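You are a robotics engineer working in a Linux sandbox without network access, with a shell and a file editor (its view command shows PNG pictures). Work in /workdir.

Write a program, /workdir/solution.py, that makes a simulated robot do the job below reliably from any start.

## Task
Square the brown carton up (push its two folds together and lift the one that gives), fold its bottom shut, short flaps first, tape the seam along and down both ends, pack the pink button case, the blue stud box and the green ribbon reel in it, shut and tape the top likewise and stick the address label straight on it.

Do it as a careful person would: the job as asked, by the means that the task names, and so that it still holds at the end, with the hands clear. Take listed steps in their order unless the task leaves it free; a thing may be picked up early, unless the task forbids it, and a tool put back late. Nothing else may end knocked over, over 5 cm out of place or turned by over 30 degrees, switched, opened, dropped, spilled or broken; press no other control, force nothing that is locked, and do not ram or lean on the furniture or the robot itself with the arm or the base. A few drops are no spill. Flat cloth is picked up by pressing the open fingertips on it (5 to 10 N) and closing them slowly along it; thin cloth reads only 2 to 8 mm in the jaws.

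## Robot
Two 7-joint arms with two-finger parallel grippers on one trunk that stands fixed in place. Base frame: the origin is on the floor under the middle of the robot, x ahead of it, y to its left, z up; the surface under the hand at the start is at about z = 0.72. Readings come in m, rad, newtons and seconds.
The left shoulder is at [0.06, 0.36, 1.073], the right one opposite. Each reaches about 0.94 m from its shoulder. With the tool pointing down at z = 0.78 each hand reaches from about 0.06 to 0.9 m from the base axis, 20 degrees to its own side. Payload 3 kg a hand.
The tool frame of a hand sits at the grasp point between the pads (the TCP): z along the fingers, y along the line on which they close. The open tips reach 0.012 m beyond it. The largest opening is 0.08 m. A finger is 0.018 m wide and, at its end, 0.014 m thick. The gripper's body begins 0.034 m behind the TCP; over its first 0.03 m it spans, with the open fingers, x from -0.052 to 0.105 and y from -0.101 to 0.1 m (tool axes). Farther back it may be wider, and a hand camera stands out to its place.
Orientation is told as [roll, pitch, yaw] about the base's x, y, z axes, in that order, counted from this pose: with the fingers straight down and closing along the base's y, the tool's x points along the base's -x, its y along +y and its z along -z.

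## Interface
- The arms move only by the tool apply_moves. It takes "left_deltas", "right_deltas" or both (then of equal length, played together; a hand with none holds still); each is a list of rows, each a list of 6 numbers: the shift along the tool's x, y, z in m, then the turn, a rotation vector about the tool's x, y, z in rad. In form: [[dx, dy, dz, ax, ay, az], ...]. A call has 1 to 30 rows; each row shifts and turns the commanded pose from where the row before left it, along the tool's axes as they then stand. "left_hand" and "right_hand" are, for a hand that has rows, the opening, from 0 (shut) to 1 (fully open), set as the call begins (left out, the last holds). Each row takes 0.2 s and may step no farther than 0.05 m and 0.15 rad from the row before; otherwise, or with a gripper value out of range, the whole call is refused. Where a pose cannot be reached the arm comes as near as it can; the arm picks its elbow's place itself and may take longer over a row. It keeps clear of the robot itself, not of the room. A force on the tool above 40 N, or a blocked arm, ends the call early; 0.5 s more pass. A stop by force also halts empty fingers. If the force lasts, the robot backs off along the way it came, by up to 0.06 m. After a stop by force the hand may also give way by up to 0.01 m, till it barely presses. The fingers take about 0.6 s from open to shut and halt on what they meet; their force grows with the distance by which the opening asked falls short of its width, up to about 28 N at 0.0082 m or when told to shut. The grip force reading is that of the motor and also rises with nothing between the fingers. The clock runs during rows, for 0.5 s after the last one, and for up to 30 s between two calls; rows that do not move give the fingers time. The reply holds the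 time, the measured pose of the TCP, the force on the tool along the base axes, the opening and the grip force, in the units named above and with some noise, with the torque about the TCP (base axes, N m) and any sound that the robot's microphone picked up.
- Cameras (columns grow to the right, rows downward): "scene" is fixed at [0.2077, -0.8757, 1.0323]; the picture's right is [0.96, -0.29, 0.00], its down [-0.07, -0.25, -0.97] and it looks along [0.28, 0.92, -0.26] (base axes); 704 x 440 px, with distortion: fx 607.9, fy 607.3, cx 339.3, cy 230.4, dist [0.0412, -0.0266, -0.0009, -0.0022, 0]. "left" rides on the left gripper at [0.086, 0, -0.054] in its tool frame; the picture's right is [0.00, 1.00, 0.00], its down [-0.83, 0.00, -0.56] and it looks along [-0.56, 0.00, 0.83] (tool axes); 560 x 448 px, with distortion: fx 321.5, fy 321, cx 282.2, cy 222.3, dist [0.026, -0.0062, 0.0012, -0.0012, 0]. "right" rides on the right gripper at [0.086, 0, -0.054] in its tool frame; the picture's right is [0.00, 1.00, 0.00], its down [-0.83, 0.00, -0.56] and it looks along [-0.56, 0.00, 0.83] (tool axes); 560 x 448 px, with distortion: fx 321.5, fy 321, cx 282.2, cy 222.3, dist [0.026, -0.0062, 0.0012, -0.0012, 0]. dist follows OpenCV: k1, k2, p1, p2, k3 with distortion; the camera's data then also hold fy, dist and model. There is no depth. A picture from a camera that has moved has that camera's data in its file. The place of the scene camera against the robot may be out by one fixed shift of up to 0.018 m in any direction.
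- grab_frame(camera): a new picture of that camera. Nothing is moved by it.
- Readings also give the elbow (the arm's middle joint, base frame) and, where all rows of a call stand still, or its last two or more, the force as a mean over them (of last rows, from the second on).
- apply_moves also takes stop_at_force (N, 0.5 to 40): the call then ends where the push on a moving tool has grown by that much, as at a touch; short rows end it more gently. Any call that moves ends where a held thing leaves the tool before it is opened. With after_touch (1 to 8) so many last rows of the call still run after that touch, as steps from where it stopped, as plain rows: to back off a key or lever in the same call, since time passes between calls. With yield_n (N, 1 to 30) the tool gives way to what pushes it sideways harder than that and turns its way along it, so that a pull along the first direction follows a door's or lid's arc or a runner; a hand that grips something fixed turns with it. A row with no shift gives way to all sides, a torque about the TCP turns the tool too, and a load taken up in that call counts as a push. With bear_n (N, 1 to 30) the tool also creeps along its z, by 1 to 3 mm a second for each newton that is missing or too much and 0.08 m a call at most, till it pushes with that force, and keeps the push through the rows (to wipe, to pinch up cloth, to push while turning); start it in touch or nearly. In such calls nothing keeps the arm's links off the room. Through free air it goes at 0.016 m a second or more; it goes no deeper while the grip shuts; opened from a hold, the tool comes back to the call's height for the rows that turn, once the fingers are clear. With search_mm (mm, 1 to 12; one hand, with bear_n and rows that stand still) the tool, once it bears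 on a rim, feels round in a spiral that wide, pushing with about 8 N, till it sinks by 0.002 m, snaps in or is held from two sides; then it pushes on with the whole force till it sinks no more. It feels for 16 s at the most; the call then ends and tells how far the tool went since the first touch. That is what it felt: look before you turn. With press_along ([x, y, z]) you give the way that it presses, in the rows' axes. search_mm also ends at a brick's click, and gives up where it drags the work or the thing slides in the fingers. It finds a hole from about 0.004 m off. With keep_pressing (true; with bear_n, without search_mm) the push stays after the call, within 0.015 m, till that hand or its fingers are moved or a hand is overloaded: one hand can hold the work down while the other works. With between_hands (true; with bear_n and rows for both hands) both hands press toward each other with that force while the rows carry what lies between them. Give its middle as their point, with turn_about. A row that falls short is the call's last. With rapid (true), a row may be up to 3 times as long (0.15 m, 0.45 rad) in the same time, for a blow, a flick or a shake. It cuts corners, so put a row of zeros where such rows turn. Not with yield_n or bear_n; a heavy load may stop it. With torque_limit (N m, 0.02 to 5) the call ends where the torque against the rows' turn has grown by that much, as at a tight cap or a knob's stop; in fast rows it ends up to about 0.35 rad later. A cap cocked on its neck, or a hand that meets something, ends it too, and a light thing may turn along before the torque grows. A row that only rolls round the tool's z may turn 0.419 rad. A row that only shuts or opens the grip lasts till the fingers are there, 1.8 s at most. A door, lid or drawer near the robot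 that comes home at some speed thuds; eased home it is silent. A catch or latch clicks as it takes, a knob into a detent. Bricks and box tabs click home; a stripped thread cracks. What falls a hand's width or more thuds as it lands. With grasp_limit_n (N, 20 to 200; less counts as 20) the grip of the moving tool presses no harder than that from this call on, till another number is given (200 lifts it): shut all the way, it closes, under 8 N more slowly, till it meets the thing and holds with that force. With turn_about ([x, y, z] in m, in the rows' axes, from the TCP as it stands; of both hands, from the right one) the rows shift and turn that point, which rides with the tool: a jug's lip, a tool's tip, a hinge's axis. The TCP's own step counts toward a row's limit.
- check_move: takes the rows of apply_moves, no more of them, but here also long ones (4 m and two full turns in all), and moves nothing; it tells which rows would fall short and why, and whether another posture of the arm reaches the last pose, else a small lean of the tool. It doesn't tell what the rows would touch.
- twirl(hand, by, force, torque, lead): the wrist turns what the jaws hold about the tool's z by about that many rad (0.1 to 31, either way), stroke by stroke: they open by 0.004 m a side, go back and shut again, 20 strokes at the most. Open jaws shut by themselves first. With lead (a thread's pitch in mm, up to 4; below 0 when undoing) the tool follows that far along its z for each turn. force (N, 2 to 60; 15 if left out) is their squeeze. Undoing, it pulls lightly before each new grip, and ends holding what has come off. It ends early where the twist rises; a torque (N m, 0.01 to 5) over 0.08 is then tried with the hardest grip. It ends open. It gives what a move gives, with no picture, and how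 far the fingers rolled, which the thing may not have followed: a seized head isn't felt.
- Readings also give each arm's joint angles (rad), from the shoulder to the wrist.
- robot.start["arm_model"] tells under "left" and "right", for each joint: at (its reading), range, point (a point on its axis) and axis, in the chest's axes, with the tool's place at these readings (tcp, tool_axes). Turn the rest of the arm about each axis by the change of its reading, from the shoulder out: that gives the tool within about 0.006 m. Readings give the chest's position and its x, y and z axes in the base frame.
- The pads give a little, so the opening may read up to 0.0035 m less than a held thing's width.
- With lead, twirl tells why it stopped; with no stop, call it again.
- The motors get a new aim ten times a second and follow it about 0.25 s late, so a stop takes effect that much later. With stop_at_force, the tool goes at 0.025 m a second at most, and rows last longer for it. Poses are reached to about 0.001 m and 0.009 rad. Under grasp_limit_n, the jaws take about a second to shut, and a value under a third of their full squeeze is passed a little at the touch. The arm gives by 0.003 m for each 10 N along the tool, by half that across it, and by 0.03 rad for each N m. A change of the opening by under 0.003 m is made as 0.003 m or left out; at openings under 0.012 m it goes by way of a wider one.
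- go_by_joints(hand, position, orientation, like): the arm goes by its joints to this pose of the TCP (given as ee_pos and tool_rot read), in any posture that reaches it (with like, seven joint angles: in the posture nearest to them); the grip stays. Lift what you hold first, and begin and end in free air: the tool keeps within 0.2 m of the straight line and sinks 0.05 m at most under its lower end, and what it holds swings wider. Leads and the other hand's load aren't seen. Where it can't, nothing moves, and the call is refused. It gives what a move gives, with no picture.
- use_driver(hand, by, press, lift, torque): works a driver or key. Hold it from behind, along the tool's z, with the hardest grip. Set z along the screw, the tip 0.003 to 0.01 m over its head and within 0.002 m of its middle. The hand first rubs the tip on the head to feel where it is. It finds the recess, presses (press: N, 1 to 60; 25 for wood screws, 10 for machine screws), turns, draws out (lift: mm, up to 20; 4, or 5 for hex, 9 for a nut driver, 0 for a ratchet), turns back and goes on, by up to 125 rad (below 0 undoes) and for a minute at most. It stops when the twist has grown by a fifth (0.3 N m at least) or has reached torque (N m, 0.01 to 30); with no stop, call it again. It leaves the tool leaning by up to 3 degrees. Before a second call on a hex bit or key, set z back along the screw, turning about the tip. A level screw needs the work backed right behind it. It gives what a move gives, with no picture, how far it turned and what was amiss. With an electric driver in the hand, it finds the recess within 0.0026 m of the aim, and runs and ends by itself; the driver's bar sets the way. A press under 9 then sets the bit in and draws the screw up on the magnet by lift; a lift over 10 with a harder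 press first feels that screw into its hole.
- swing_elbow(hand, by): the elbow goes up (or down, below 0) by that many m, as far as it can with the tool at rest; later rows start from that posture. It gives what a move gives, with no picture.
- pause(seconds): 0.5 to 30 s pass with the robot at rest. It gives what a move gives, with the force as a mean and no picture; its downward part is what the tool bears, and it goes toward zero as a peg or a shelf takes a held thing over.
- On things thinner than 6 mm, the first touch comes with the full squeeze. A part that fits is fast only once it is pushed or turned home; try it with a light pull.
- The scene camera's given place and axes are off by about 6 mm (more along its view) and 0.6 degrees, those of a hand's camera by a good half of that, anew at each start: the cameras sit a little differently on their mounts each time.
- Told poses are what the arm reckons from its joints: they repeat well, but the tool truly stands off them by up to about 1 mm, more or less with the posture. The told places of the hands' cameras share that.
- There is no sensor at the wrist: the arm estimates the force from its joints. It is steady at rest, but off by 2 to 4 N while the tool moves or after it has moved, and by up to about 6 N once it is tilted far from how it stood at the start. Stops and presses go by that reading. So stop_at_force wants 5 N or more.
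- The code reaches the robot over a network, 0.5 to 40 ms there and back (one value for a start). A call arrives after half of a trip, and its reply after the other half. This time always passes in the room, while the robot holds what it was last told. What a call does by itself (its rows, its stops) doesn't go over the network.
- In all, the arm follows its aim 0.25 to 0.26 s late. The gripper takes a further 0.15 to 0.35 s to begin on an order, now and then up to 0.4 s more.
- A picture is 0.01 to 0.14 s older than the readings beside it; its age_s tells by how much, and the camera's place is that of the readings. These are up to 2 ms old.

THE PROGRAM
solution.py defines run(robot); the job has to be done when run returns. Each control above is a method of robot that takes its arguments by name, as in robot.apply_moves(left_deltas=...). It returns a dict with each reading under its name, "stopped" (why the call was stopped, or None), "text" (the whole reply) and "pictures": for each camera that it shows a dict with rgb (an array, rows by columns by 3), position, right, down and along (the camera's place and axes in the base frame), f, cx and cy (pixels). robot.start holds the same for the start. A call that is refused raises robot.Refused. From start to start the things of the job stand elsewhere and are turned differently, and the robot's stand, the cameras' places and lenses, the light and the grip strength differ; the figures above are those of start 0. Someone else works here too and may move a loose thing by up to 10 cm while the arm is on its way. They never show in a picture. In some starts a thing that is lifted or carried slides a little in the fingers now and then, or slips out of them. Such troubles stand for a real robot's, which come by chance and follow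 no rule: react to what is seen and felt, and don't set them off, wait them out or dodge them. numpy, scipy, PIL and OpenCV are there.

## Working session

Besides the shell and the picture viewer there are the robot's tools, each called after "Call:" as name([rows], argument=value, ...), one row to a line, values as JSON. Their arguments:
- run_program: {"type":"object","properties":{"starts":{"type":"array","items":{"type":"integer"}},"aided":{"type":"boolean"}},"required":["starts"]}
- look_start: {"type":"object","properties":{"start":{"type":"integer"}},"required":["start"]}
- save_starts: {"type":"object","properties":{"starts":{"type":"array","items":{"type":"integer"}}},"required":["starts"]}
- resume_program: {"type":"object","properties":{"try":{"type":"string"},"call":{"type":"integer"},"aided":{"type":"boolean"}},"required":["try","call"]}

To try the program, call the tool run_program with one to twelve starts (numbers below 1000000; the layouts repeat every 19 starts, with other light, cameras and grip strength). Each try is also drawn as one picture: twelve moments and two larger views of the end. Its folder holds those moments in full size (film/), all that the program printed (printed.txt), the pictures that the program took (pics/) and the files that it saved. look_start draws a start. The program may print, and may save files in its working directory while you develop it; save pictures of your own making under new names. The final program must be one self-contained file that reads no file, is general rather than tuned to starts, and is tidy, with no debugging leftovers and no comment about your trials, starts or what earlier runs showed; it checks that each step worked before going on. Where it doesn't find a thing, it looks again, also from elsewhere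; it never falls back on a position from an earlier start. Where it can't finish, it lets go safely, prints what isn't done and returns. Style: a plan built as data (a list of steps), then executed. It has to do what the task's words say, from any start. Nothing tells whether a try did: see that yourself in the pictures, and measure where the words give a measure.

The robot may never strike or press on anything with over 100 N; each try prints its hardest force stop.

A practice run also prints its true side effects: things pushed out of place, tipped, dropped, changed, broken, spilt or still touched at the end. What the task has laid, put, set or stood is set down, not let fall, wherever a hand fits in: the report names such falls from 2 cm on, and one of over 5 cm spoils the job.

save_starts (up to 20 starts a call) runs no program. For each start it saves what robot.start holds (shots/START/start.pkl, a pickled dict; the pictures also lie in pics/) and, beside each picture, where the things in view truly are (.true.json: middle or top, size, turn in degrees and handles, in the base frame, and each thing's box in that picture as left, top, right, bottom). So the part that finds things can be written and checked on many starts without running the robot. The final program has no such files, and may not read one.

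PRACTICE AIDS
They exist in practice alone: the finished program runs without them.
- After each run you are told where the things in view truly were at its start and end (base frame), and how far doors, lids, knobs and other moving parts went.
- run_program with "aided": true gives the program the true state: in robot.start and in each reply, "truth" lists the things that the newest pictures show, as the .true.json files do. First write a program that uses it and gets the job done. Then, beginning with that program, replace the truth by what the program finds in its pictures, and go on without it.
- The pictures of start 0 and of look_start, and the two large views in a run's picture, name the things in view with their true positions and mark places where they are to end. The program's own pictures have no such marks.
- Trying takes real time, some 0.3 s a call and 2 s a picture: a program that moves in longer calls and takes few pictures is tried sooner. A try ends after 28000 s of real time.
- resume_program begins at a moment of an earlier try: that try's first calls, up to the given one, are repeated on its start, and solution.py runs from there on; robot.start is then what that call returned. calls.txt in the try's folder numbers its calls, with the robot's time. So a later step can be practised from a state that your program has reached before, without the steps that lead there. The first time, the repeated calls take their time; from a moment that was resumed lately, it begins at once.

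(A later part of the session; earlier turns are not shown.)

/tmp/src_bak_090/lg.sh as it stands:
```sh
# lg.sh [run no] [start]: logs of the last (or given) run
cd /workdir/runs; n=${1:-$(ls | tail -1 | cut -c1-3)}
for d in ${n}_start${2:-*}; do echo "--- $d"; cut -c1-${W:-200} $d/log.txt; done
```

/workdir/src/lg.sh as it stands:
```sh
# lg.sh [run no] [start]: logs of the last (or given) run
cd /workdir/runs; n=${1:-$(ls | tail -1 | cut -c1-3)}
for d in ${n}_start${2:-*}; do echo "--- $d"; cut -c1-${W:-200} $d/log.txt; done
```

```bash
cd /workdir; wc -l src/*.py; W=170 bash src/lg.sh 103 36 | tail -60
```

```text
   110 src/a_math.py
   169 src/b_arm.py
   365 src/c_rig.py
   235 src/d_see.py
    75 src/dry.py
   141 src/e_things.py
   354 src/f_motions.py
   150 src/g_layout.py
   189 src/h_eyes.py
   447 src/k_job.py
   137 src/off.py
    45 src/x_aided.py
   138 src/y_log.py
  2555 total
--- 103_start36
== 0 @0 t=0 (0s) look the table over
   places 0.375 -0.065 3 | 0.412 -0.172 -26 | 0.452 -0.172 0 clutter ['0.51 -0.65 0.02 0.02', '0.57 -0.62 0.02 0.02', '0.41 -0.87 0.02 0.02', '0.42 -0.71 0.02 0.02', '0.4
== 1 @36 t=40 (318s) move the goods out of the way
   confirm 42 pink s0.11/0.01 off 42 -11 4.7   
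   find 47 pink s0.20/0.14 off 66 -17 1.7   
   find 63 pink s0.19/0.13 off 2 0 0.6   
   find 82 blue s0.49/0.19 off -0 -0 -0.1   
   find 98 green s0.53/0.08 off -1 1   
== 2 @98 t=175 (473s) slide the flat carton to where there is room
   find 105 flat s0.31/0.89 off 1 1 -0.0   
   find 123 flat s0.31/0.93 off 0 -3 0.1   
== 3 @123 t=214 (529s) square the carton up
   find 152 squared s0.36/1.07 off 0 13 0.1 92  
   find 152 flat s0.17/0.25 off -8 -62 -2.2   
== 4 @152 t=272 (613s) stand it bottom up
   find 176 carton s0.29/1.21 off 3 -0 -0.3 1 0 1 1 90  
== 5 @176 t=320 (675s) fold the short bottom flaps in
   find 195 carton s0.31/1.42 off -1 -1 0.6 0 0 99 98 89  
== 6 @195 t=364 (733s) fold the long bottom flaps down
   find 214 carton s0.31/1.30 off 1 0 0.1 54 53 100 98 87  
== 7 @214 t=406 (790s) take the tape gun
   find 219 tape s0.45/0.29 off -1 -1 -0.7   
   STOP 229 stopped in row 6 (right hand): the held thing left the tool; the commanded pose is now the measured one
Could not take the tape gun: stopped in row 6 (right hand): the held thing left the tool; the commanded pose is now the measured one
== 7 @229 t=432 (819s) take the tape gun
   find 238 carton s0.31/1.31 off 0 0 -0.0 54 53 101 98 87  
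   find 242 tape s0.45/0.29 off -9 -24 2.4   
   STOP 250 stopped in row 6 (right hand): the arm was blocked (arm near the robot's body); the commanded pose is now the measured one
Could not take the tape gun: stopped in row 6 (right hand): the arm was blocked (arm near the robot's body); the commanded pose is now the measured one
   heard 255 ['thud', 'thud']
   find 257 carton s0.32/1.33 off 9 -0 1.1 53 53 100 97 87  
== 7 @268 t=506 (919s) take the tape gun
   find 271 tape s0.01/-0.07 off 56 -101 -3.9  NONE 
   find 274 tape s0.00/-0.15 off 54 -65 15.6  NONE 
   find 277 tape s0.01/-0.19 off 56 -147 -22.1  NONE 
   discover tape gun None 
Could not take the tape gun: the tape gun is not to be seen
== 7 @304 t=550 (983s) take the tape gun
   find 310 carton s0.32/1.32 off 0 -0 0.1 53 53 100 97 87  
   find 315 tape s0.02/-0.07 off 76 -117 -8.7  NONE 
   find 318 tape s0.01/-0.14 off 52 -145 -21.8  NONE 
   find 321 tape s0.01/-0.19 off 56 -147 -22.1  NONE 
   discover tape gun None 
Could not take the tape gun: the tape gun is not to be seen
Not done: take the tape gun; tape the bottom; put the tape gun back; check the bottom tape; set the carton straight; lay it on its side; stand it upright; spread the long
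== end @348 t=610 (1064s) cpu 111 {'go_by_joints': 365, 'apply_moves': 264, 'grab_frame': 76, 'pause': 47}
```

```bash
cd /workdir; cat src/k_job.py
```

```text
# ---------------------------------------------------------------- the steps of the job

Sight = namedtuple("Sight", "obstacle boxes middle distance views")
Taken = namedtuple("Taken", "name tool gap")
WIDTHS = {"tape gun": HANDLE_WIDTH, "label": 0.0, **{name: 2 * half[1] for name, half in GOODS.items()}}
BOTH_SIDES = [{"left": (tilt, -left), "right": (tilt, right)}
              for tilt, left, right in ((28, 70, 70), (28, 50, 90), (28, 90, 50), (35, 60, 60), (35, 100, 100), (20, 90, 90))]
BOTH_ENDS = [{"left": (tilt, -left), "right": (tilt, right)} for tilt in (48, 40) for left, right in ((90, 70), (70, 50), (100, 90))]


def from_above(*hands):
    return [{hand: (tilt, -SIDE[hand] * heading)} for tilt in (12, 25) for heading in (0, 45, 90, -45, 135) for hand in hands]


SIGHTS = {
    "flat carton": Sight("carton", flat_boxes, lambda frame: carry(frame, (0, -0.07, 0)), 0.38, BOTH_SIDES),
    "squared carton": Sight("carton", tube_boxes, lambda frame: carry(frame, (0, 0, 0.09)), 0.36, BOTH_SIDES),
    "lying carton": Sight("carton", lambda frame: tube_boxes(frame, 0.085), lambda frame: carry(frame, (0, 0, 0.09)), 0.36, BOTH_SIDES),
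    "carton": Sight("carton", standing_boxes, lambda carton: carry(carton.frame, (0, 0, carton.rim)), 0.33, BOTH_SIDES),
    "tape gun": Sight("gun", gun_boxes, lambda frame: carry(frame, (-0.12, 0.04, 0)), 0.33, from_above("right")),
    "label": Sight("feeder", feeder_boxes, lambda frame: frame[:3, 3], 0.24, from_above("left")),
    **{name: Sight(name, functools.partial(goods_boxes, name), lambda frame: frame[:3, 3], 0.27, from_above(*HANDS)) for name in GOODS}}


def frame_of(state):
    return state.frame if isinstance(state, Standing) else state


def same_place(name, first, second):
    return second is not None and apart(frame_of(first), frame_of(second), 0 if name == REEL else 0.04) < 0.008


class Job:
    """What is known of the things, and the steps. A step looks first, checks its outcome and may be done again after trouble."""

    def __init__(self, robot):
        self.rig = Rig(robot)
        self.eyes = Eyes(self.rig)
        self.where, self.unsure, self.taken, self.packed = {}, set(), {}, {}
        self.views, self.attempt = [], 0
        self.places = self.swept = self.gun_rest = self.label_spin = self.label_place = None

    # knowing where things are

    def note(self, name, state):
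        self.where[name] = state
        self.rig.obstacles[SIGHTS[name].obstacle] = SIGHTS[name].boxes(state)

    def loose_goods(self):
        return [name for name in GOODS if name in self.rig.obstacles]

    def watch(self):
        """Notices those of the goods that the last views show to be gone from their places."""
        for name in self.loose_goods():
            if is_gone(name, self.views, self.where[name], self.rig.boxes((name, "table"))):
                self.unsure.add(name)

    def identify(self, guesses):
        """Looks which of the guesses, {name: state}, holds; from other sides and all over the table if none is made out."""
        name, guess = next(iter(guesses.items()))
        sight, self.views, state = SIGHTS[name], [], None
        self.note(name, guess)
        for attempt, factor in enumerate((1, 1.3, 1.15)):
            self.views += self.eyes.look(sight.middle(guess), sight.distance * factor, sight.views[attempt:])
            (_, state), name = max(((recognise(each, self.views, guesses[each]), each) for each in guesses), key=lambda pair: pair[0][0])
            if state is not None:
                break
        if state is None and name in SIGNS:
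            state = discover(name, self.eyes.sweep(6), self.eyes.table)
        require(state is not None, f"the {name} is not to be seen")
        self.note(name, state)
        self.watch()
        self.unsure.discard(name)
        return name

    def locate(self, name, expected=None):
        self.identify({name: self.where[name] if expected is None else expected})
        return self.where[name]

    def known(self, name):
        return self.locate(name) if name in self.unsure else self.where[name]

    # going to things, taking them and letting go

    def approach(self, name, motions):
        """Plays the first leg of a motion toward a thing and looks from there; if it is not as thought, begins anew."""
        trusted = False
        for _ in range(4):
            state = self.known(name)
            motion = self.rig.prepare(motions(state))
            self.rig.play(motion.legs[:1])
            if trusted or same_place(name, state, recognise(name, [*map(self.eyes.view, paths_of(motion.legs))], state)[1]):
                return motion._replace(legs=motion.legs[1:])
            self.rig.play([Leg(motion.legs[0].poses[::-1])])
            trusted = same_place(name, state, self.locate(name))
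        raise Trouble(f"the {name} doesn't stay in its place")

    def handle(self, name, legs):
        """Plays legs in which a thing may be taken or let go, and checks that it is between the fingers meanwhile."""
        rig = self.rig
        for leg in legs:
            hand = next(iter(leg.poses[-1]))
            opening = rig.gap(hand)
            rig.play([leg])
            if leg.gap:
                self.released(hand)
            elif name in WIDTHS and (leg.gap == 0 or hand in self.taken):
                require(abs(rig.gap(hand) - WIDTHS[name]) < 0.004, f"the {name} is not between the fingers")
                self.taken.setdefault(hand, Taken(name, rig.aim[hand], opening))

    def act(self, name, motions):
        motion = self.approach(name, motions)
        self.handle(name, motion.legs)
        return motion

    def lift(self, name, motions, balls):
        """Takes a thing off the table, by a motion whose note names the hand and the grip."""
        hand, grip = self.act(name, motions).note
        self.rig.load[hand] = held(balls, grip)
        del self.rig.obstacles[SIGHTS[name].obstacle]
        return hand, grip

    def set_down(self, name, motions):
        motion = self.rig.prepare(motions)
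        self.handle(name, motion.legs)
        return motion.note

    def released(self, hand):
        self.taken.pop(hand, None)
        self.rig.load[hand] = NOTHING

    def recover(self):
        """After trouble: the hands leave the work, what they hold is put back, and no place is trusted any more."""
        rig = self.rig
        self.unsure = set(self.where)
        for hand, (name, _, _) in list(self.taken.items()):
            self.note(name, self.where[name])
            if rig.gap(hand) < WIDTHS[name] / 2:
                self.released(hand)
        rig.back_off(holding=self.taken)
        if self.taken and "carton" in self.where:
            tried("find the carton again", self.locate, "carton")
        for hand, (name, tool, gap) in list(self.taken.items()):
            rig.perform(put_back_motions(hand, tool, gap, SIGHTS[name].obstacle))
            self.released(hand)

    # making room

    def survey(self):
        for name, state in self.eyes.survey(30 * self.attempt).items():
            self.note(name, state)
        self.gun_rest = self.where["tape gun"]
        self.places, self.swept = Planner(self.rig).places(*(self.where[name] for name in ("flat carton", "tape gun", "label")))

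    def grip_room(self, name, frame):
        return taking_room(self.rig, name, frame)

    def later_room(self, name, frame):
        """The room for taking one of the goods when its turn has come."""
        others = {key: self.rig.obstacles[key] for key in self.loose_goods()[self.loose_goods().index(name) + 1:]}
        return Planner(self.rig).access(name, frame, self.places.work, others)

    def shifts(self, name, start, end, carried):
        """The ways to bring one of the goods to another place: carried just over what lies between, or slid."""
        way = surface_points(sweep_boxes(lambda frame: goods_boxes(name, frame), start, end, 15), 0.01)
        around = self.rig.boxes((name, "table"))
        needed = min(0.012, box_gap(surface_points(goods_boxes(name, start), 0.01), around) - 0.002)
        free = [lift for lift in (0, 0.025, 0.05, 0.1)[:None if carried else 1] if box_gap(way + (0, 0, lift, 0), around) > needed]
        if free and carried:
            yield from transfer_motions(name, start, end, max(free[0], 0.025))
        if 0 in free and abs(yaw_of(np.linalg.inv(start) @ end)) < 5:
            yield from slide_motions(name, start, end)

    def relocate(self, name, swept, room_at):
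        """Brings one of the goods to the nearest place outside the swept room where it can be taken; tells whether there was one."""
        start, carried = self.where[name], self.grip_room(name, self.where[name]) > 0.006
        crowd = [box for key in (*self.loose_goods(), "carton") if key != name for box in self.rig.obstacles[key]]
        spots = (spot for spot in Planner(self.rig).free_spots(name, start, swept, crowd) if any(self.shifts(name, start, spot, carried)))
        for spot in itertools.islice(spots, 60):
            if room_at(name, spot) > 0.011 and self.rig.choose(self.shifts(name, start, spot, carried), enough=0.012)[0] > 0.006:
                self.act(name, lambda frame: self.shifts(name, frame, spot, carried))
                self.locate(name, spot)
                return True
        return False

    def loosen(self, name):
        """Slides one of the goods out from where a hand has no room to take it; tells whether it did."""
        return self.grip_room(name, self.known(name)) < 0.007 and self.relocate(name, np.zeros((1, 4)), self.grip_room)

    def make_room(self):
        """Moves those of the goods that are in the way or will be hard to get at, in an order in which that can be done."""
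        for _ in range(3 * len(GOODS)):
            frames = {name: self.known(name) for name in self.loose_goods()}
            awkward = [name for name, frame in frames.items()
                       if box_gap(self.swept, goods_boxes(name, frame)) < 0.01 or self.later_room(name, frame) < 0.008]
            if not any(self.relocate(name, self.swept, self.later_room) for name in awkward) and not any(map(self.loosen, awkward)):
                break

    def keep_room(self):
        if self.unsure.intersection(self.loose_goods()) and not self.taken:
            self.make_room()

    # the carton

    def reshape(self, before, after, expected, action):
        """Brings the carton from one form into the next, unless an earlier attempt has done so after all."""
        guesses = {before: self.where[before], after: expected}
        if not self.attempt or self.identify(guesses) == before:
            action()
            require(self.identify({after: expected, before: self.where[before]}) == after, "the carton is as it was")

    def drag(self):
        for _ in range(3):
            if apart(self.locate("flat carton"), self.places.flat) < 0.008:
                return
            self.act("flat carton", lambda frame: drag_motions(frame, self.places.flat))
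            self.note("flat carton", self.places.flat)

    def open_up(self):
        rig = self.rig
        if self.attempt:
            self.drag()
        legs = self.approach("flat carton", square_motions).legs
        flat, over = self.where["flat carton"], len(legs) - 1 - len(OVER_THE_TOP)
        rig.play(legs[:3])
        require((rig.force("left") - rig.force("right")) @ flat[:3, 1] > 5, "the fold has slipped from the fingers")
        rig.play(legs[3:over])
        relief = 0.0
        for angle, leg in zip(OVER_THE_TOP, legs[over:]):
            outward = flat[:3, :3] @ vec(0, -cos(angle), sin(angle))
            relief += np.clip(0.7 * (rig.give("right") @ outward - 0.0045), -0.002, 0.005)
            rig.play([leg._replace(poses=[{"right": shift(*relief * outward) @ leg.poses[0]["right"]}])])
        rig.wait(6)
        rig.play(legs[-1:])

    def square(self):
        self.reshape("flat carton", "squared carton", self.where["flat carton"] @ SQUARED, self.open_up)

    def stand(self):
        self.reshape("squared carton", "carton", Standing(self.places.work, BOTTOM_UP, 0, 0),
                     lambda: self.act("squared carton", lambda frame: stand_motions(frame, self.places.work)))

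    def push_to(self, goal):
        self.act("carton", lambda carton: push_motions(carton, goal))
        require(apart(self.locate("carton", self.where["carton"]._replace(frame=goal)).frame, goal) < 0.025, "the carton didn't go along")

    def fold(self, motions, **flaps):
        """Folds flaps at the work place, to which the carton is first brought back if it has strayed."""
        if apart(self.known("carton").frame, self.places.work) > 0.04:
            self.push_to(self.places.work)
        self.act("carton", motions)
        return self.locate("carton", self.where["carton"]._replace(**flaps))

    def tuck(self):
        require(np.min(self.fold(tuck_motions, short=90).short) > 60, "a short flap stands up")

    def close(self):
        require(np.min(self.fold(close_motions, long=50).long) > 35, "a long flap stands up")

    def spread(self):
        require(np.max(self.fold(spread_motions, long=SPREAD).long) < -35, "a long flap stands in the way")

    def turn_straight(self):
        self.push_to(turned(self.known("carton").frame, self.places.flip))

    def lay(self):
        self.reshape("carton", "lying carton", self.places.flip,
                     lambda: self.act("carton", lambda carton: lay_motions(carton.frame, self.places.flip)))

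    def set_upright(self):
        self.reshape("lying carton", "carton", Standing(self.places.work, UPRIGHT, 0, 0),
                     lambda: self.act("lying carton", lambda frame: raise_motions(frame, self.places.work)))

    # the tape

    def take_gun(self):
        self.known("carton")
        self.locate("tape gun")
        self.lift("tape gun", lambda frame: gun_motions(frame, 0), GUN_BALLS)

    def gun_grip(self, carton):
        """Brings the gun to where the tape begins and sees how it then sits in the hand."""
        rig, sideways = self.rig, turn(X, 90)
        rig.perform(gun_look_motions(carton))
        view, tool = self.eyes.view("left"), rig.measured("right")
        frame = recognise("held gun", [view], tool @ np.linalg.inv(GUN_GRIP) @ sideways, radius=0.03)[1]
        require(frame is not None, "the tape gun doesn't sit right in the hand")
        return sideways @ np.linalg.inv(frame) @ tool

    def dab(self, carton, grip, station, depth):
        """Pushes the roller on an end wall, deeper each time, till the tape is heard to take."""
        self.rig.sounds.clear()
        for more in (0, 0.003, 0.006, 0.009, 0.012):
            if "rip" not in self.rig.sounds:
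                self.rig.play(dab_legs(carton, grip, station, depth + more))

    def tape(self):
        rig = self.rig
        carton = self.where["carton"]._replace(short=90, long=90)
        grip = self.gun_grip(carton)
        *holding, low, high, climb, roll, release = rig.prepare(tape_start_motions(carton, grip)).legs
        rig.play(holding)
        for leg, station in zip((low, high), TACK[-2:]):
            rig.play([leg])
            self.dab(carton, grip, station, 0.008)
        rig.sounds.clear()
        rig.play([climb, roll])
        require("rip" in rig.sounds and rig.gap("right") < HANDLE_WIDTH + 0.0018, "the roller doesn't lay tape on the lid")
        rig.play([release])
        self.note("carton", carton)
        rig.park("left")
        rig.play([Leg(roller_poses(carton, grip, ALONG), 0.004)])
        legs = rig.prepare(tape_end_motions(carton, grip), keep=("right",)).legs
        first, last = len(legs) - 4 - len(CUT), len(legs) - 3
        rig.play(legs[:first])
        self.dab(carton, grip, DESCEND[-1], 0.006)
        for leg in legs[first:last]:
            if "snap" not in rig.sounds:
                rig.play([leg])
        rig.play(legs[last:])
        require("snap" in rig.sounds, "the tape is not cut")

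    def return_gun(self):
        if not self.taken:
            if apart(self.locate("tape gun"), self.gun_rest) < 0.025:
                return
            self.take_gun()
        self.set_down("tape gun", gun_motions(self.gun_rest, 0.05))
        require(apart(self.locate("tape gun", self.gun_rest), self.gun_rest) < 0.03, "the tape gun doesn't lie in its place")

    def check_tape(self):
        carton = self.locate("carton")
        shares = tape_shares(self.eyes.look(lid(carton)[:3, 3], 0.36, BOTH_ENDS), carton)
        require(min(shares) > 0.6, "the tape doesn't run along the seam and down both ends")

    # the goods and the label

    def seen_packed(self, name):
        carton = self.locate("carton")
        along = place_inside(name, self.views, carton)
        if along is not None:
            self.packed[name] = 1 if along > 0 else -1
            self.rig.obstacles.pop(name, None)
        return along is not None

    def pack(self, name):
        if self.attempt and self.seen_packed(name):
            return
        carton = self.known("carton")
        self.loosen(name)
        hand, grip = self.lift(name, lambda frame: pick_motions(name, frame), goods_balls(name))
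        ends = [end for end in (1, -1) if name == REEL or end not in self.packed.values()]
        self.set_down(name, pack_motions(name, carton, ends, hand, grip))
        require(self.seen_packed(name), f"the {name} is not in the carton")

    def peel(self):
        self.known("carton")
        self.locate("label")
        self.label_spin = self.act("label", peel_motions).note
        self.rig.load["left"] = LABEL_BALLS
        points = carry(self.where["label"], grid(0.005, (-0.02, 0.05), (-0.03, 0.03)))
        require(tint_shares([self.eyes.view("left")], paper, points).filled(0).mean() < 0.4, "the label is still on the feeder")

    def stick(self):
        self.label_place = self.set_down("label", stick_motions(self.where["carton"], self.label_spin))

    def find_label(self):
        self.locate("carton")
        label = recognise("stuck label", self.views, self.label_place, radius=0.06)[1]
        require(label is not None, "the label doesn't lie on the lid")
        return label

    def press(self):
        self.rig.perform(press_motions(self.find_label()))
        askew = (yaw_of(self.find_label()) - yaw_of(self.where["carton"].frame) + 45) % 90 - 45
        require(abs(askew) < 8, f"the label is {abs(askew):.0f} degrees askew")

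    def clear_hands(self):
        self.rig.park(*HANDS)


# ---------------------------------------------------------------- the plan and its execution

Step = namedtuple("Step", "title action arguments back", defaults=((), 0))
ATTEMPTS = 4


def sealing(side):
    return [Step(f"fold the short {side} flaps in", Job.tuck),
            Step(f"fold the long {side} flaps down", Job.close),
            Step("take the tape gun", Job.take_gun),
            Step(f"tape the {side}", Job.tape, back=1),
            Step("put the tape gun back", Job.return_gun),
            Step(f"check the {side} tape", Job.check_tape, back=3)]


PLAN = [
    Step("look the table over", Job.survey),
    Step("move the goods out of the way", Job.make_room),
    Step("slide the flat carton to where there is room", Job.drag),
    Step("square the carton up", Job.square),
    Step("stand it bottom up", Job.stand),
    *sealing("bottom"),
    Step("set the carton straight", Job.turn_straight),
    Step("lay it on its side", Job.lay),
    Step("stand it upright", Job.set_upright),
    Step("spread the long top flaps", Job.spread),
    *(Step(f"pack the {name}", Job.pack, (name,)) for name in GOODS),
    *sealing("top"),
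    Step("peel the label off", Job.peel),
    Step("lay the label on the carton", Job.stick, back=1),
    Step("press the label down", Job.press),
    Step("take the hands away", Job.clear_hands)]


def tried(title, action, *arguments):
    try:
        action(*arguments)
    except Trouble as trouble:
        print(f"Could not {title}: {trouble}")
        return False
    return True


def execute(job, plan):
    """Does the steps in their order. After trouble it takes up again as many steps back as the failed one says."""
    index, failures = 0, [0] * len(plan)
    while index < len(plan) and failures[index] < ATTEMPTS:
        step, job.attempt = plan[index], failures[index]
        if tried(step.title, step.action, job, *step.arguments):
            index += 1
            tried("keep the goods out of the way", job.keep_room) or tried("let go", job.recover)
        else:
            failures[index] += 1
            tried("let go", job.recover)
            index -= step.back if failures[index] < ATTEMPTS else 0
    if index < len(plan):
        tried("take the hands away", job.clear_hands)
        print("Not done:", "; ".join(step.title for step in plan[index:-1]))
    else:
        print("The carton is packed, taped and labelled.")


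def run(robot):
    execute(Job(robot), PLAN)
```

```bash
cd /workdir; cat src/c_rig.py
```

```text
# ---------------------------------------------------------------- obstacles and motion

class Trouble(Exception):
    """A step did not go as it should."""


class OutOfReach(Trouble):
    """An arm did not get to where it should, though it struck nothing."""


def require(condition, complaint, kind=Trouble):
    if not condition:
        raise kind(complaint)


Box = namedtuple("Box", "frame half")
Leg = namedtuple("Leg", "poses step gap hold", defaults=(0.02, None, 0))
Motion = namedtuple("Motion", "legs work note onward", defaults=((), None, {}))
STAND = [Box(shift(-0.1, 0, 0.54), vec(0.27, 0.6, 0.2)), Box(shift(-0.167, 0, 1.2), vec(0.05, 0.05, 0.5)),
         Box(shift(-0.09, 0, 1.55), vec(0.12, 0.06, 0.12))]
CREEP, GENTLE = 0.0018, 0.006
ROOMY, AWKWARD = 0.04, 0.0155
Effort = namedtuple("Effort", "samples gap")
EFFORTS = [Effort(0, 0.028), Effort(40, 0.028), Effort(250, 0.028), Effort(250, 0.02), Effort(600, 0.013)]
ARMS_APART = 0.005
ELBOW_LEVER = 0.3
JOINT_WEIGHTS = vec(1, 1, 0.8, 0.8, 0.5, 0.4, 0.2)
REST = vec(-0.2, -0.6, 0, 2.45, 0, 1.29, -0.2)
ASIDE = vec(-0.9, -0.6, 0, 2.45, 0, 1.29, -0.2)


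def box_gap(balls, boxes):
    """Least distance of each set of balls from the boxes."""
    gap = np.full(balls.shape[:-2], 1.0)
    flat = balls.reshape(-1, 4)
    for frame, half in boxes if len(flat) else ():
        beyond = np.abs((flat[:, :3] - frame[:3, 3]) @ frame[:3, :3]).T - half[:, None]
        outside = np.maximum(beyond, 0)
        distance = np.sqrt((outside * outside).sum(0)) + np.minimum(beyond.max(0), 0) - flat[:, 3]
        gap = np.minimum(gap, distance.reshape(balls.shape[:-1]).min(-1))
    return gap


def paths_of(legs):
    """Each hand's poses through the legs; a hand that a pose doesn't name stays where it is."""
    poses = [each for leg in legs for each in leg.poses]
    now = {hand: next(each[hand] for each in poses if hand in each) for hand in HANDS if any(hand in each for each in poses)}
    paths = {hand: [] for hand in now}
    for each in poses:
        now.update(each)
        for hand in now:
            paths[hand].append(now[hand])
    return paths


def with_lead_in(motion, keep):
    """Where a first pose is too near the shoulder to be taken by the joints, the motion begins farther out."""
    first = {hand: path[0] for hand, path in paths_of(motion.legs).items()}
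    entry = dict(first)
    for hand, target in first.items():
        outward = (target @ shift(z=-FLANGE_TO_TCP))[:2, 3] - shoulder(hand)[:2]
        for distance in () if hand in keep else (0, 0.025, 0.05, 0.075):
            entry[hand] = shift(*outward * distance / np.linalg.norm(outward)) @ target
            if len(postures(hand, entry[hand])) >= 30:
                break
        else:
            entry[hand] = target
    return motion._replace(legs=[motion.legs[0]._replace(poses=[entry, first] + motion.legs[0].poses)] + motion.legs[1:])


def merit(first, second, between=1.0):
    return min(first[0], second[0], between, ROOMY) + first[1] + second[1]


def alike(first, second):
    return all(np.abs(first[hand] - second[hand]).max() < 0.3 for hand in first)


class Rig:
    """The robot, with what is known of the room around it."""

    def __init__(self, robot):
        self.robot = robot
        self.reading = dict(robot.start)
        self.aim = {hand: self.measured(hand) for hand in HANDS}
        self.load = {hand: NOTHING for hand in HANDS}
        self.obstacles = {"stand": STAND}
        self.sounds = []
        self.random = np.random.default_rng(0)

    def call(self, control, **arguments):
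        try:
            reply = getattr(self.robot, control)(**arguments)
        except self.robot.Refused as refusal:
            raise Trouble(f"the robot refused {control}: {refusal}") from refusal
        self.reading.update(reply)
        self.sounds += [sound.strip() for sound in str(reply.get("heard", "")).split(",") if sound]
        return reply

    def measured(self, hand):
        axes = Rotation.from_euler("xyz", self.reading[hand + "_tool_rot"]).as_matrix()
        return pose(self.reading[hand + "_ee_pos"], axes) @ DOWN

    def joints(self, hand):
        return vec(*self.reading[hand + "_joint angles"])

    def force(self, hand):
        return vec(*self.reading[hand + "_wrist_force"])

    def give(self, hand):
        """How far a hand is pushed off its aim."""
        return (self.measured(hand) - self.aim[hand])[:3, 3]

    def gap(self, hand):
        return self.reading[hand + "_finger_gap"]

    def wait(self, seconds):
        self.call("pause", seconds=seconds)

    def move(self, paths, gap=None, step=0.035, bumps=2):
        """Plays tool paths, {hand: [pose, ...]}. Where a slow one is stopped at a touch, it creeps on from there."""
        steps = subdivide(self.aim, paths, step, min(0.12, 0.03 + 5 * step))
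        for first in range(0, max(map(len, steps.values())), 30):
            parts, arguments = {hand: poses[first:first + 30] for hand, poses in steps.items()}, {}
            for hand, part in parts.items():
                arguments[hand + "_deltas"] = [difference(a, b).tolist() for a, b in zip([self.aim[hand]] + part, part)]
                if gap is not None:
                    arguments[hand + "_hand"] = gap / FULL_GAP
            reply = self.call("apply_moves", **arguments)
            if reply["stopped"] or "out of reach" in reply["text"]:
                self.aim = {hand: self.measured(hand) for hand in HANDS}
                require(reply["stopped"], "a pose was out of reach", OutOfReach)
                require(bumps and step <= GENTLE and "force" in reply["stopped"], reply["stopped"])
                row = first + np.argmin(sum(vec(*(apart(self.aim[hand], each) for each in part)) for hand, part in parts.items()))
                self.move({hand: poses[row:row + 3] for hand, poses in steps.items()}, gap, CREEP, 0)
                self.move({hand: poses[row + 3:] or poses[-1:] for hand, poses in steps.items()}, gap, step, bumps - 1)
                return
            self.aim.update({hand: part[-1] for hand, part in parts.items()})

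    def boxes(self, without=()):
        return [box for name, boxes in self.obstacles.items() if name not in without for box in boxes]

    def balls(self, hand, joints=None, gap=None):
        fingers = finger_balls(self.gap(hand) if gap is None else gap)
        return arm_balls(hand, self.joints(hand) if joints is None else joints, np.vstack([fingers, self.load[hand]]))

    def tool_gap(self, balls, work=()):
        """Distance of a hand's balls from the room. At work, the hand may touch the work and its fingers the table."""
        body = len(HAND_BALLS)
        return np.minimum(box_gap(balls[..., :body, :], self.boxes(work)),
                          box_gap(balls[..., body:, :], self.boxes((*work, "table") if work else ())))

    def widest(self, hand, motion):
        gaps = [leg.gap for leg in motion.legs if leg.gap is not None and hand in leg.poses[-1]]
        return max(gaps, default=self.gap(hand))

    def hand_balls(self, motion):
        """The balls of each hand alone along a motion."""
        for hand, path in paths_of(motion.legs).items():
            poses = np.array(subdivide({hand: path[0]}, {hand: path + motion.onward.get(hand, [])}, 0.02, 0.15)[hand])
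            balls = np.vstack([HAND_BALLS, finger_balls(self.widest(hand, motion)), self.load[hand]])
            yield placed_balls(poses[:, :3, 3], poses[:, :3, :3], balls)

    def hand_gap(self, motion):
        """Distance of the hands alone from the room: a quick test before the arms are planned."""
        return min(self.tool_gap(balls, motion.work).min() for balls in self.hand_balls(motion))

    def sweeps(self, hand, first, steps, gap, work):
        """Follows a path from each first posture; gives (clearance, ease, posture, balls on the way), the best first."""
        found = []
        for joints in follow(hand, first, steps):
            balls = self.balls(hand, joints, gap)
            if not found:
                hand_room = min(self.tool_gap(balls[:, ARM_BALLS:], work).min(),
                                box_gap(balls[:, WRIST_BALLS:ARM_BALLS], self.boxes(work)).min())
            room = min(hand_room, box_gap(balls[:, BASE_BALLS:WRIST_BALLS], self.boxes()).min(), own_gap(balls).min())
            room = min(room, ELBOW_LEVER * (JOINT_HIGH[3] - joints[:, 3].max()) - 0.004)
            margin, swing = joint_margin(joints).min(), np.abs(np.diff(joints, axis=0)).max()
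            room = min(room, AWKWARD) if margin < 0.06 or swing > 0.7 else room
            ease = (0.03 * min(margin, 0.4) + 0.1 * min(margin, 0.1) - 0.02 * max(swing - 0.4, 0)
                    - 0.001 * np.abs(joints[0] - self.joints(hand)).sum())
            found.append((room, ease, joints[0], balls))
        return sorted(found, key=lambda sweep: -min(sweep[0], ROOMY) - sweep[1])

    def rate(self, motion, keep=(), shunned=()):
        """The clearance that a motion leaves, and the best postures to begin it in; a hand without a part goes to rest.

        The hands in keep stay in the postures that they have; postures like the shunned ones are not chosen.
        """
        paths = paths_of(motion.legs)
        starts = {hand: self.aim[hand] if hand in keep else path[0] for hand, path in paths.items()}
        steps = subdivide(starts, paths, 0.03, 0.14)
        sweeps = []
        for hand, path in paths.items():
            first = self.joints(hand)[None] if hand in keep else postures(hand, starts[hand])
            onward = subdivide({hand: path[-1]}, {hand: motion.onward.get(hand, path[-1:])}, 0.03, 0.14)[hand]
            first = first[::max(1, len(first) // 16)]
            sweeps.append(self.sweeps(hand, first, steps[hand] + onward, self.widest(hand, motion), motion.work) if len(first) else [])
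            if not sweeps[-1]:
                return -1.0, None
        together = len(steps[hand]) + 1
        hands = (*paths, OTHER[hand])[:2]
        if len(paths) == 1:
            rests = [self.joints(hands[1])] if hands[1] in keep else [REST, ASIDE]
            sweeps.append([(1.0, -0.002 * rank, rest, self.balls(hands[1], rest)) for rank, rest in enumerate(rests)])
        best = (-9, None, None)
        for a, b in sorted(itertools.product(*sweeps), key=lambda pair: -merit(*pair)):
            if merit(a, b) <= best[0]:
                break
            between = ball_gap(a[3][:together], b[3][:together]).min() - ARMS_APART
            goals = {hand: sweep[2] for hand, sweep in zip(hands, (a, b)) if hand not in keep}
            if merit(a, b, between) > best[0] and not any(alike(goals, each) for each in shunned):
                best = (merit(a, b, between), min(a[0], b[0], between), goals)
        return best[1:]

    def choose(self, motions, keep=(), shunned=(), enough=ROOMY / 2):
        """The first motion that leaves enough room, else the roomiest: (clearance, postures, motion)."""
        motions = list(motions)
        quick = [min(self.hand_gap(motion), enough) for motion in motions]
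        best = (-1.0, None, None)
        for index in np.argsort(-np.round(quick, 3), kind="stable")[:10]:
            if best[0] >= quick[index] - 0.002:
                break
            motion = with_lead_in(motions[index], keep)
            room, goals = self.rate(motion, keep, shunned)
            if room > best[0]:
                best = (room, goals, motion)
        return best

    def clearance(self, hand, joints, others):
        balls = self.balls(hand, joints)
        return np.minimum.reduce([box_gap(balls[:, BASE_BALLS:], self.boxes()), own_gap(balls), ball_gap(balls, others)])

    def route(self, hand, goal, standing, effort):
        """Joint angles to pass on a clear way to one arm's goal, or None: two random trees are grown till they meet."""
        start, others = standing[hand], self.balls(OTHER[hand], standing[OTHER[hand]])[0]
        ends = np.array([start, goal])
        end_room = self.clearance(hand, ends, others)

        def advance(first, last):
            """The farthest clear point on a straight leg; near a tight end the way may be as tight as that end."""
            leg = np.linspace(first, last, int(np.abs(last - first).max() / 0.04) + 2)
            away = np.abs(leg[:, None] - ends).max(-1)
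            needed = np.minimum(effort.gap, (end_room - 0.002 + 0.04 * away).min(1))
            blocked = np.flatnonzero(self.clearance(hand, leg, others) < needed)
            return leg[max(blocked[0] - 2, 0)] if len(blocked) else last

        def reaches(first, last):
            return advance(first, last) is last

        def grow(tree, target):
            branch = min(tree, key=lambda nodes: np.linalg.norm((nodes[-1] - target) * JOINT_WEIGHTS))
            tree.append(branch + [advance(branch[-1], target)])
            return tree[-1]

        if reaches(start, goal):
            return [goal]
        trees = [[start]], [[goal]]
        for attempt in range(effort.samples):
            around = (start, goal, REST, (start + goal) / 2)[self.random.integers(4)]
            sample = around + self.random.normal(size=7) * self.random.uniform(0.15, 0.8)
            own = grow(trees[attempt % 2], np.clip(sample, JOINT_LOW + 0.25, JOINT_HIGH - 0.25))
            other = grow(trees[1 - attempt % 2], own[-1])
            if other[-1] is own[-1]:
                way = own + other[-2::-1] if attempt % 2 == 0 else other + own[-2::-1]
                short = [0]
                while short[-1] < len(way) - 1:
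                    short.append(next((k for k in range(len(way) - 1, short[-1] + 1, -1) if reaches(way[short[-1]], way[k])),
                                      short[-1] + 1))
                return [way[k] for k in short[1:]]
        return None

    def travel(self, hand, route):
        """Goes by the joints, in legs short enough to stay on the checked way; by rows where a leg is refused."""
        for end in route:
            legs = np.linspace(self.joints(hand), end, math.ceil(np.abs(end - self.joints(hand)).max()) + 1)[1:]
            for joints in np.clip(legs, JOINT_LOW + 0.2, JOINT_HIGH - 0.2):
                target = tool_pose(hand, joints)
                try:
                    reply = self.call("go_by_joints", hand=hand, position=target[:3, 3].tolist(), like=joints.tolist(),
                                      orientation=Rotation.from_matrix((target @ DOWN)[:3, :3]).as_euler("xyz").tolist())
                except Trouble:
                    self.move({hand: [tool_pose(hand, between) for between in np.linspace(self.joints(hand), joints, 10)[1:]]})
                    continue
                if reply["stopped"]:
                    self.aim = {each: self.measured(each) for each in HANDS}
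                    raise Trouble(reply["stopped"])
                self.aim[hand] = target

    def routes(self, order, effort):
        """A route for each (hand, goal) in the order, or None. No arm goes nearer to the other one than it has to be in the end."""
        def apart_at(joints):
            return ball_gap(*(self.balls(hand, joints[hand]) for hand in HANDS))[0]

        standing, routes = {hand: self.joints(hand) for hand in HANDS}, []
        needed = min(effort.gap, apart_at(standing | dict(order)))
        for hand, goal in order:
            if apart_at(standing | {hand: goal}) < needed:
                return None
            ways = list(itertools.takewhile(bool, (self.route(hand, goal, standing, effort) for _ in range(3 if effort.samples else 1))))
            if not ways:
                return None
            routes.append((hand, min(ways, key=lambda way: np.abs(np.diff([standing[hand], *way], axis=0) * JOINT_WEIGHTS).sum())))
            standing[hand] = goal
        return routes

    def take_postures(self, goals):
        """Brings the arms to joint goals one after the other, in an order for which there is a way, a straight one if possible."""
        goals = {hand: goal for hand, goal in goals.items()
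                 if np.abs(self.joints(hand) - goal).max() > (0.2 if goal is REST or goal is ASIDE else 0)}
        if not goals:
            return
        orders = [list(goals.items()), list(goals.items())[::-1]][:len(goals)]
        orders += [[(hand, ASIDE)] + order for order in orders for hand, _ in order[1:]]
        routes = next(filter(None, (self.routes(order, effort) for effort in EFFORTS for order in orders)), None)
        require(routes, "the arms find no way to their places", OutOfReach)
        for hand, route in routes:
            self.travel(hand, route)

    def park(self, *hands):
        self.take_postures({hand: REST for hand in hands})

    def prepare(self, motions, keep=(), least=0.0):
        """Chooses among motions and brings the hands to the first poses of the chosen one; if they don't get there, chooses anew."""
        motions, shunned = list(motions), []
        for _ in range(4):
            room, goals, motion = self.choose(motions, keep, shunned)
            require(room >= least, "there is no room for the hands")
            shunned.append(goals)
            with contextlib.suppress(OutOfReach):
                for _ in range(3):
                    self.take_postures(goals)
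                    goals = {hand: joints for hand, joints in goals.items() if np.abs(self.joints(hand) - joints).max() > 0.2}
                    if not goals or self.rate(motion, HANDS)[0] > min(room, ROOMY / 2) - 0.005:
                        return motion
        raise Trouble("the arms don't get into the postures that they need")

    def play(self, legs):
        for leg in legs:
            self.move(paths_of([leg]), leg.gap, leg.step)
            if leg.hold:
                self.wait(leg.hold)

    def perform(self, motions, least=0.0):
        motion = self.prepare(motions, least=least)
        self.play(motion.legs)
        return motion

    def back_off(self, holding):
        """The hands leave whatever they touch: one that holds something goes up, an empty one first opens and draws back."""
        self.aim, paths = {hand: self.measured(hand) for hand in HANDS}, {}
        for hand in HANDS:
            if hand in holding:
                paths[hand] = [self.aim[hand], raised(self.aim[hand], 0.1)]
            elif box_gap(self.balls(hand)[:, ARM_BALLS:], self.boxes())[0] < ROOMY:
                self.move({hand: [self.aim[hand]]}, min(self.gap(hand) + 0.014, FULL_GAP))
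                paths[hand] = [self.aim[hand] @ shift(z=-0.03), raised(self.aim[hand] @ shift(z=-0.03), 0.08)]
        if paths:
            with contextlib.suppress(OutOfReach):
                self.move(paths, step=0.01)

    def picture(self, camera):
        return self.call("grab_frame", camera=camera)["pictures"][camera]
```

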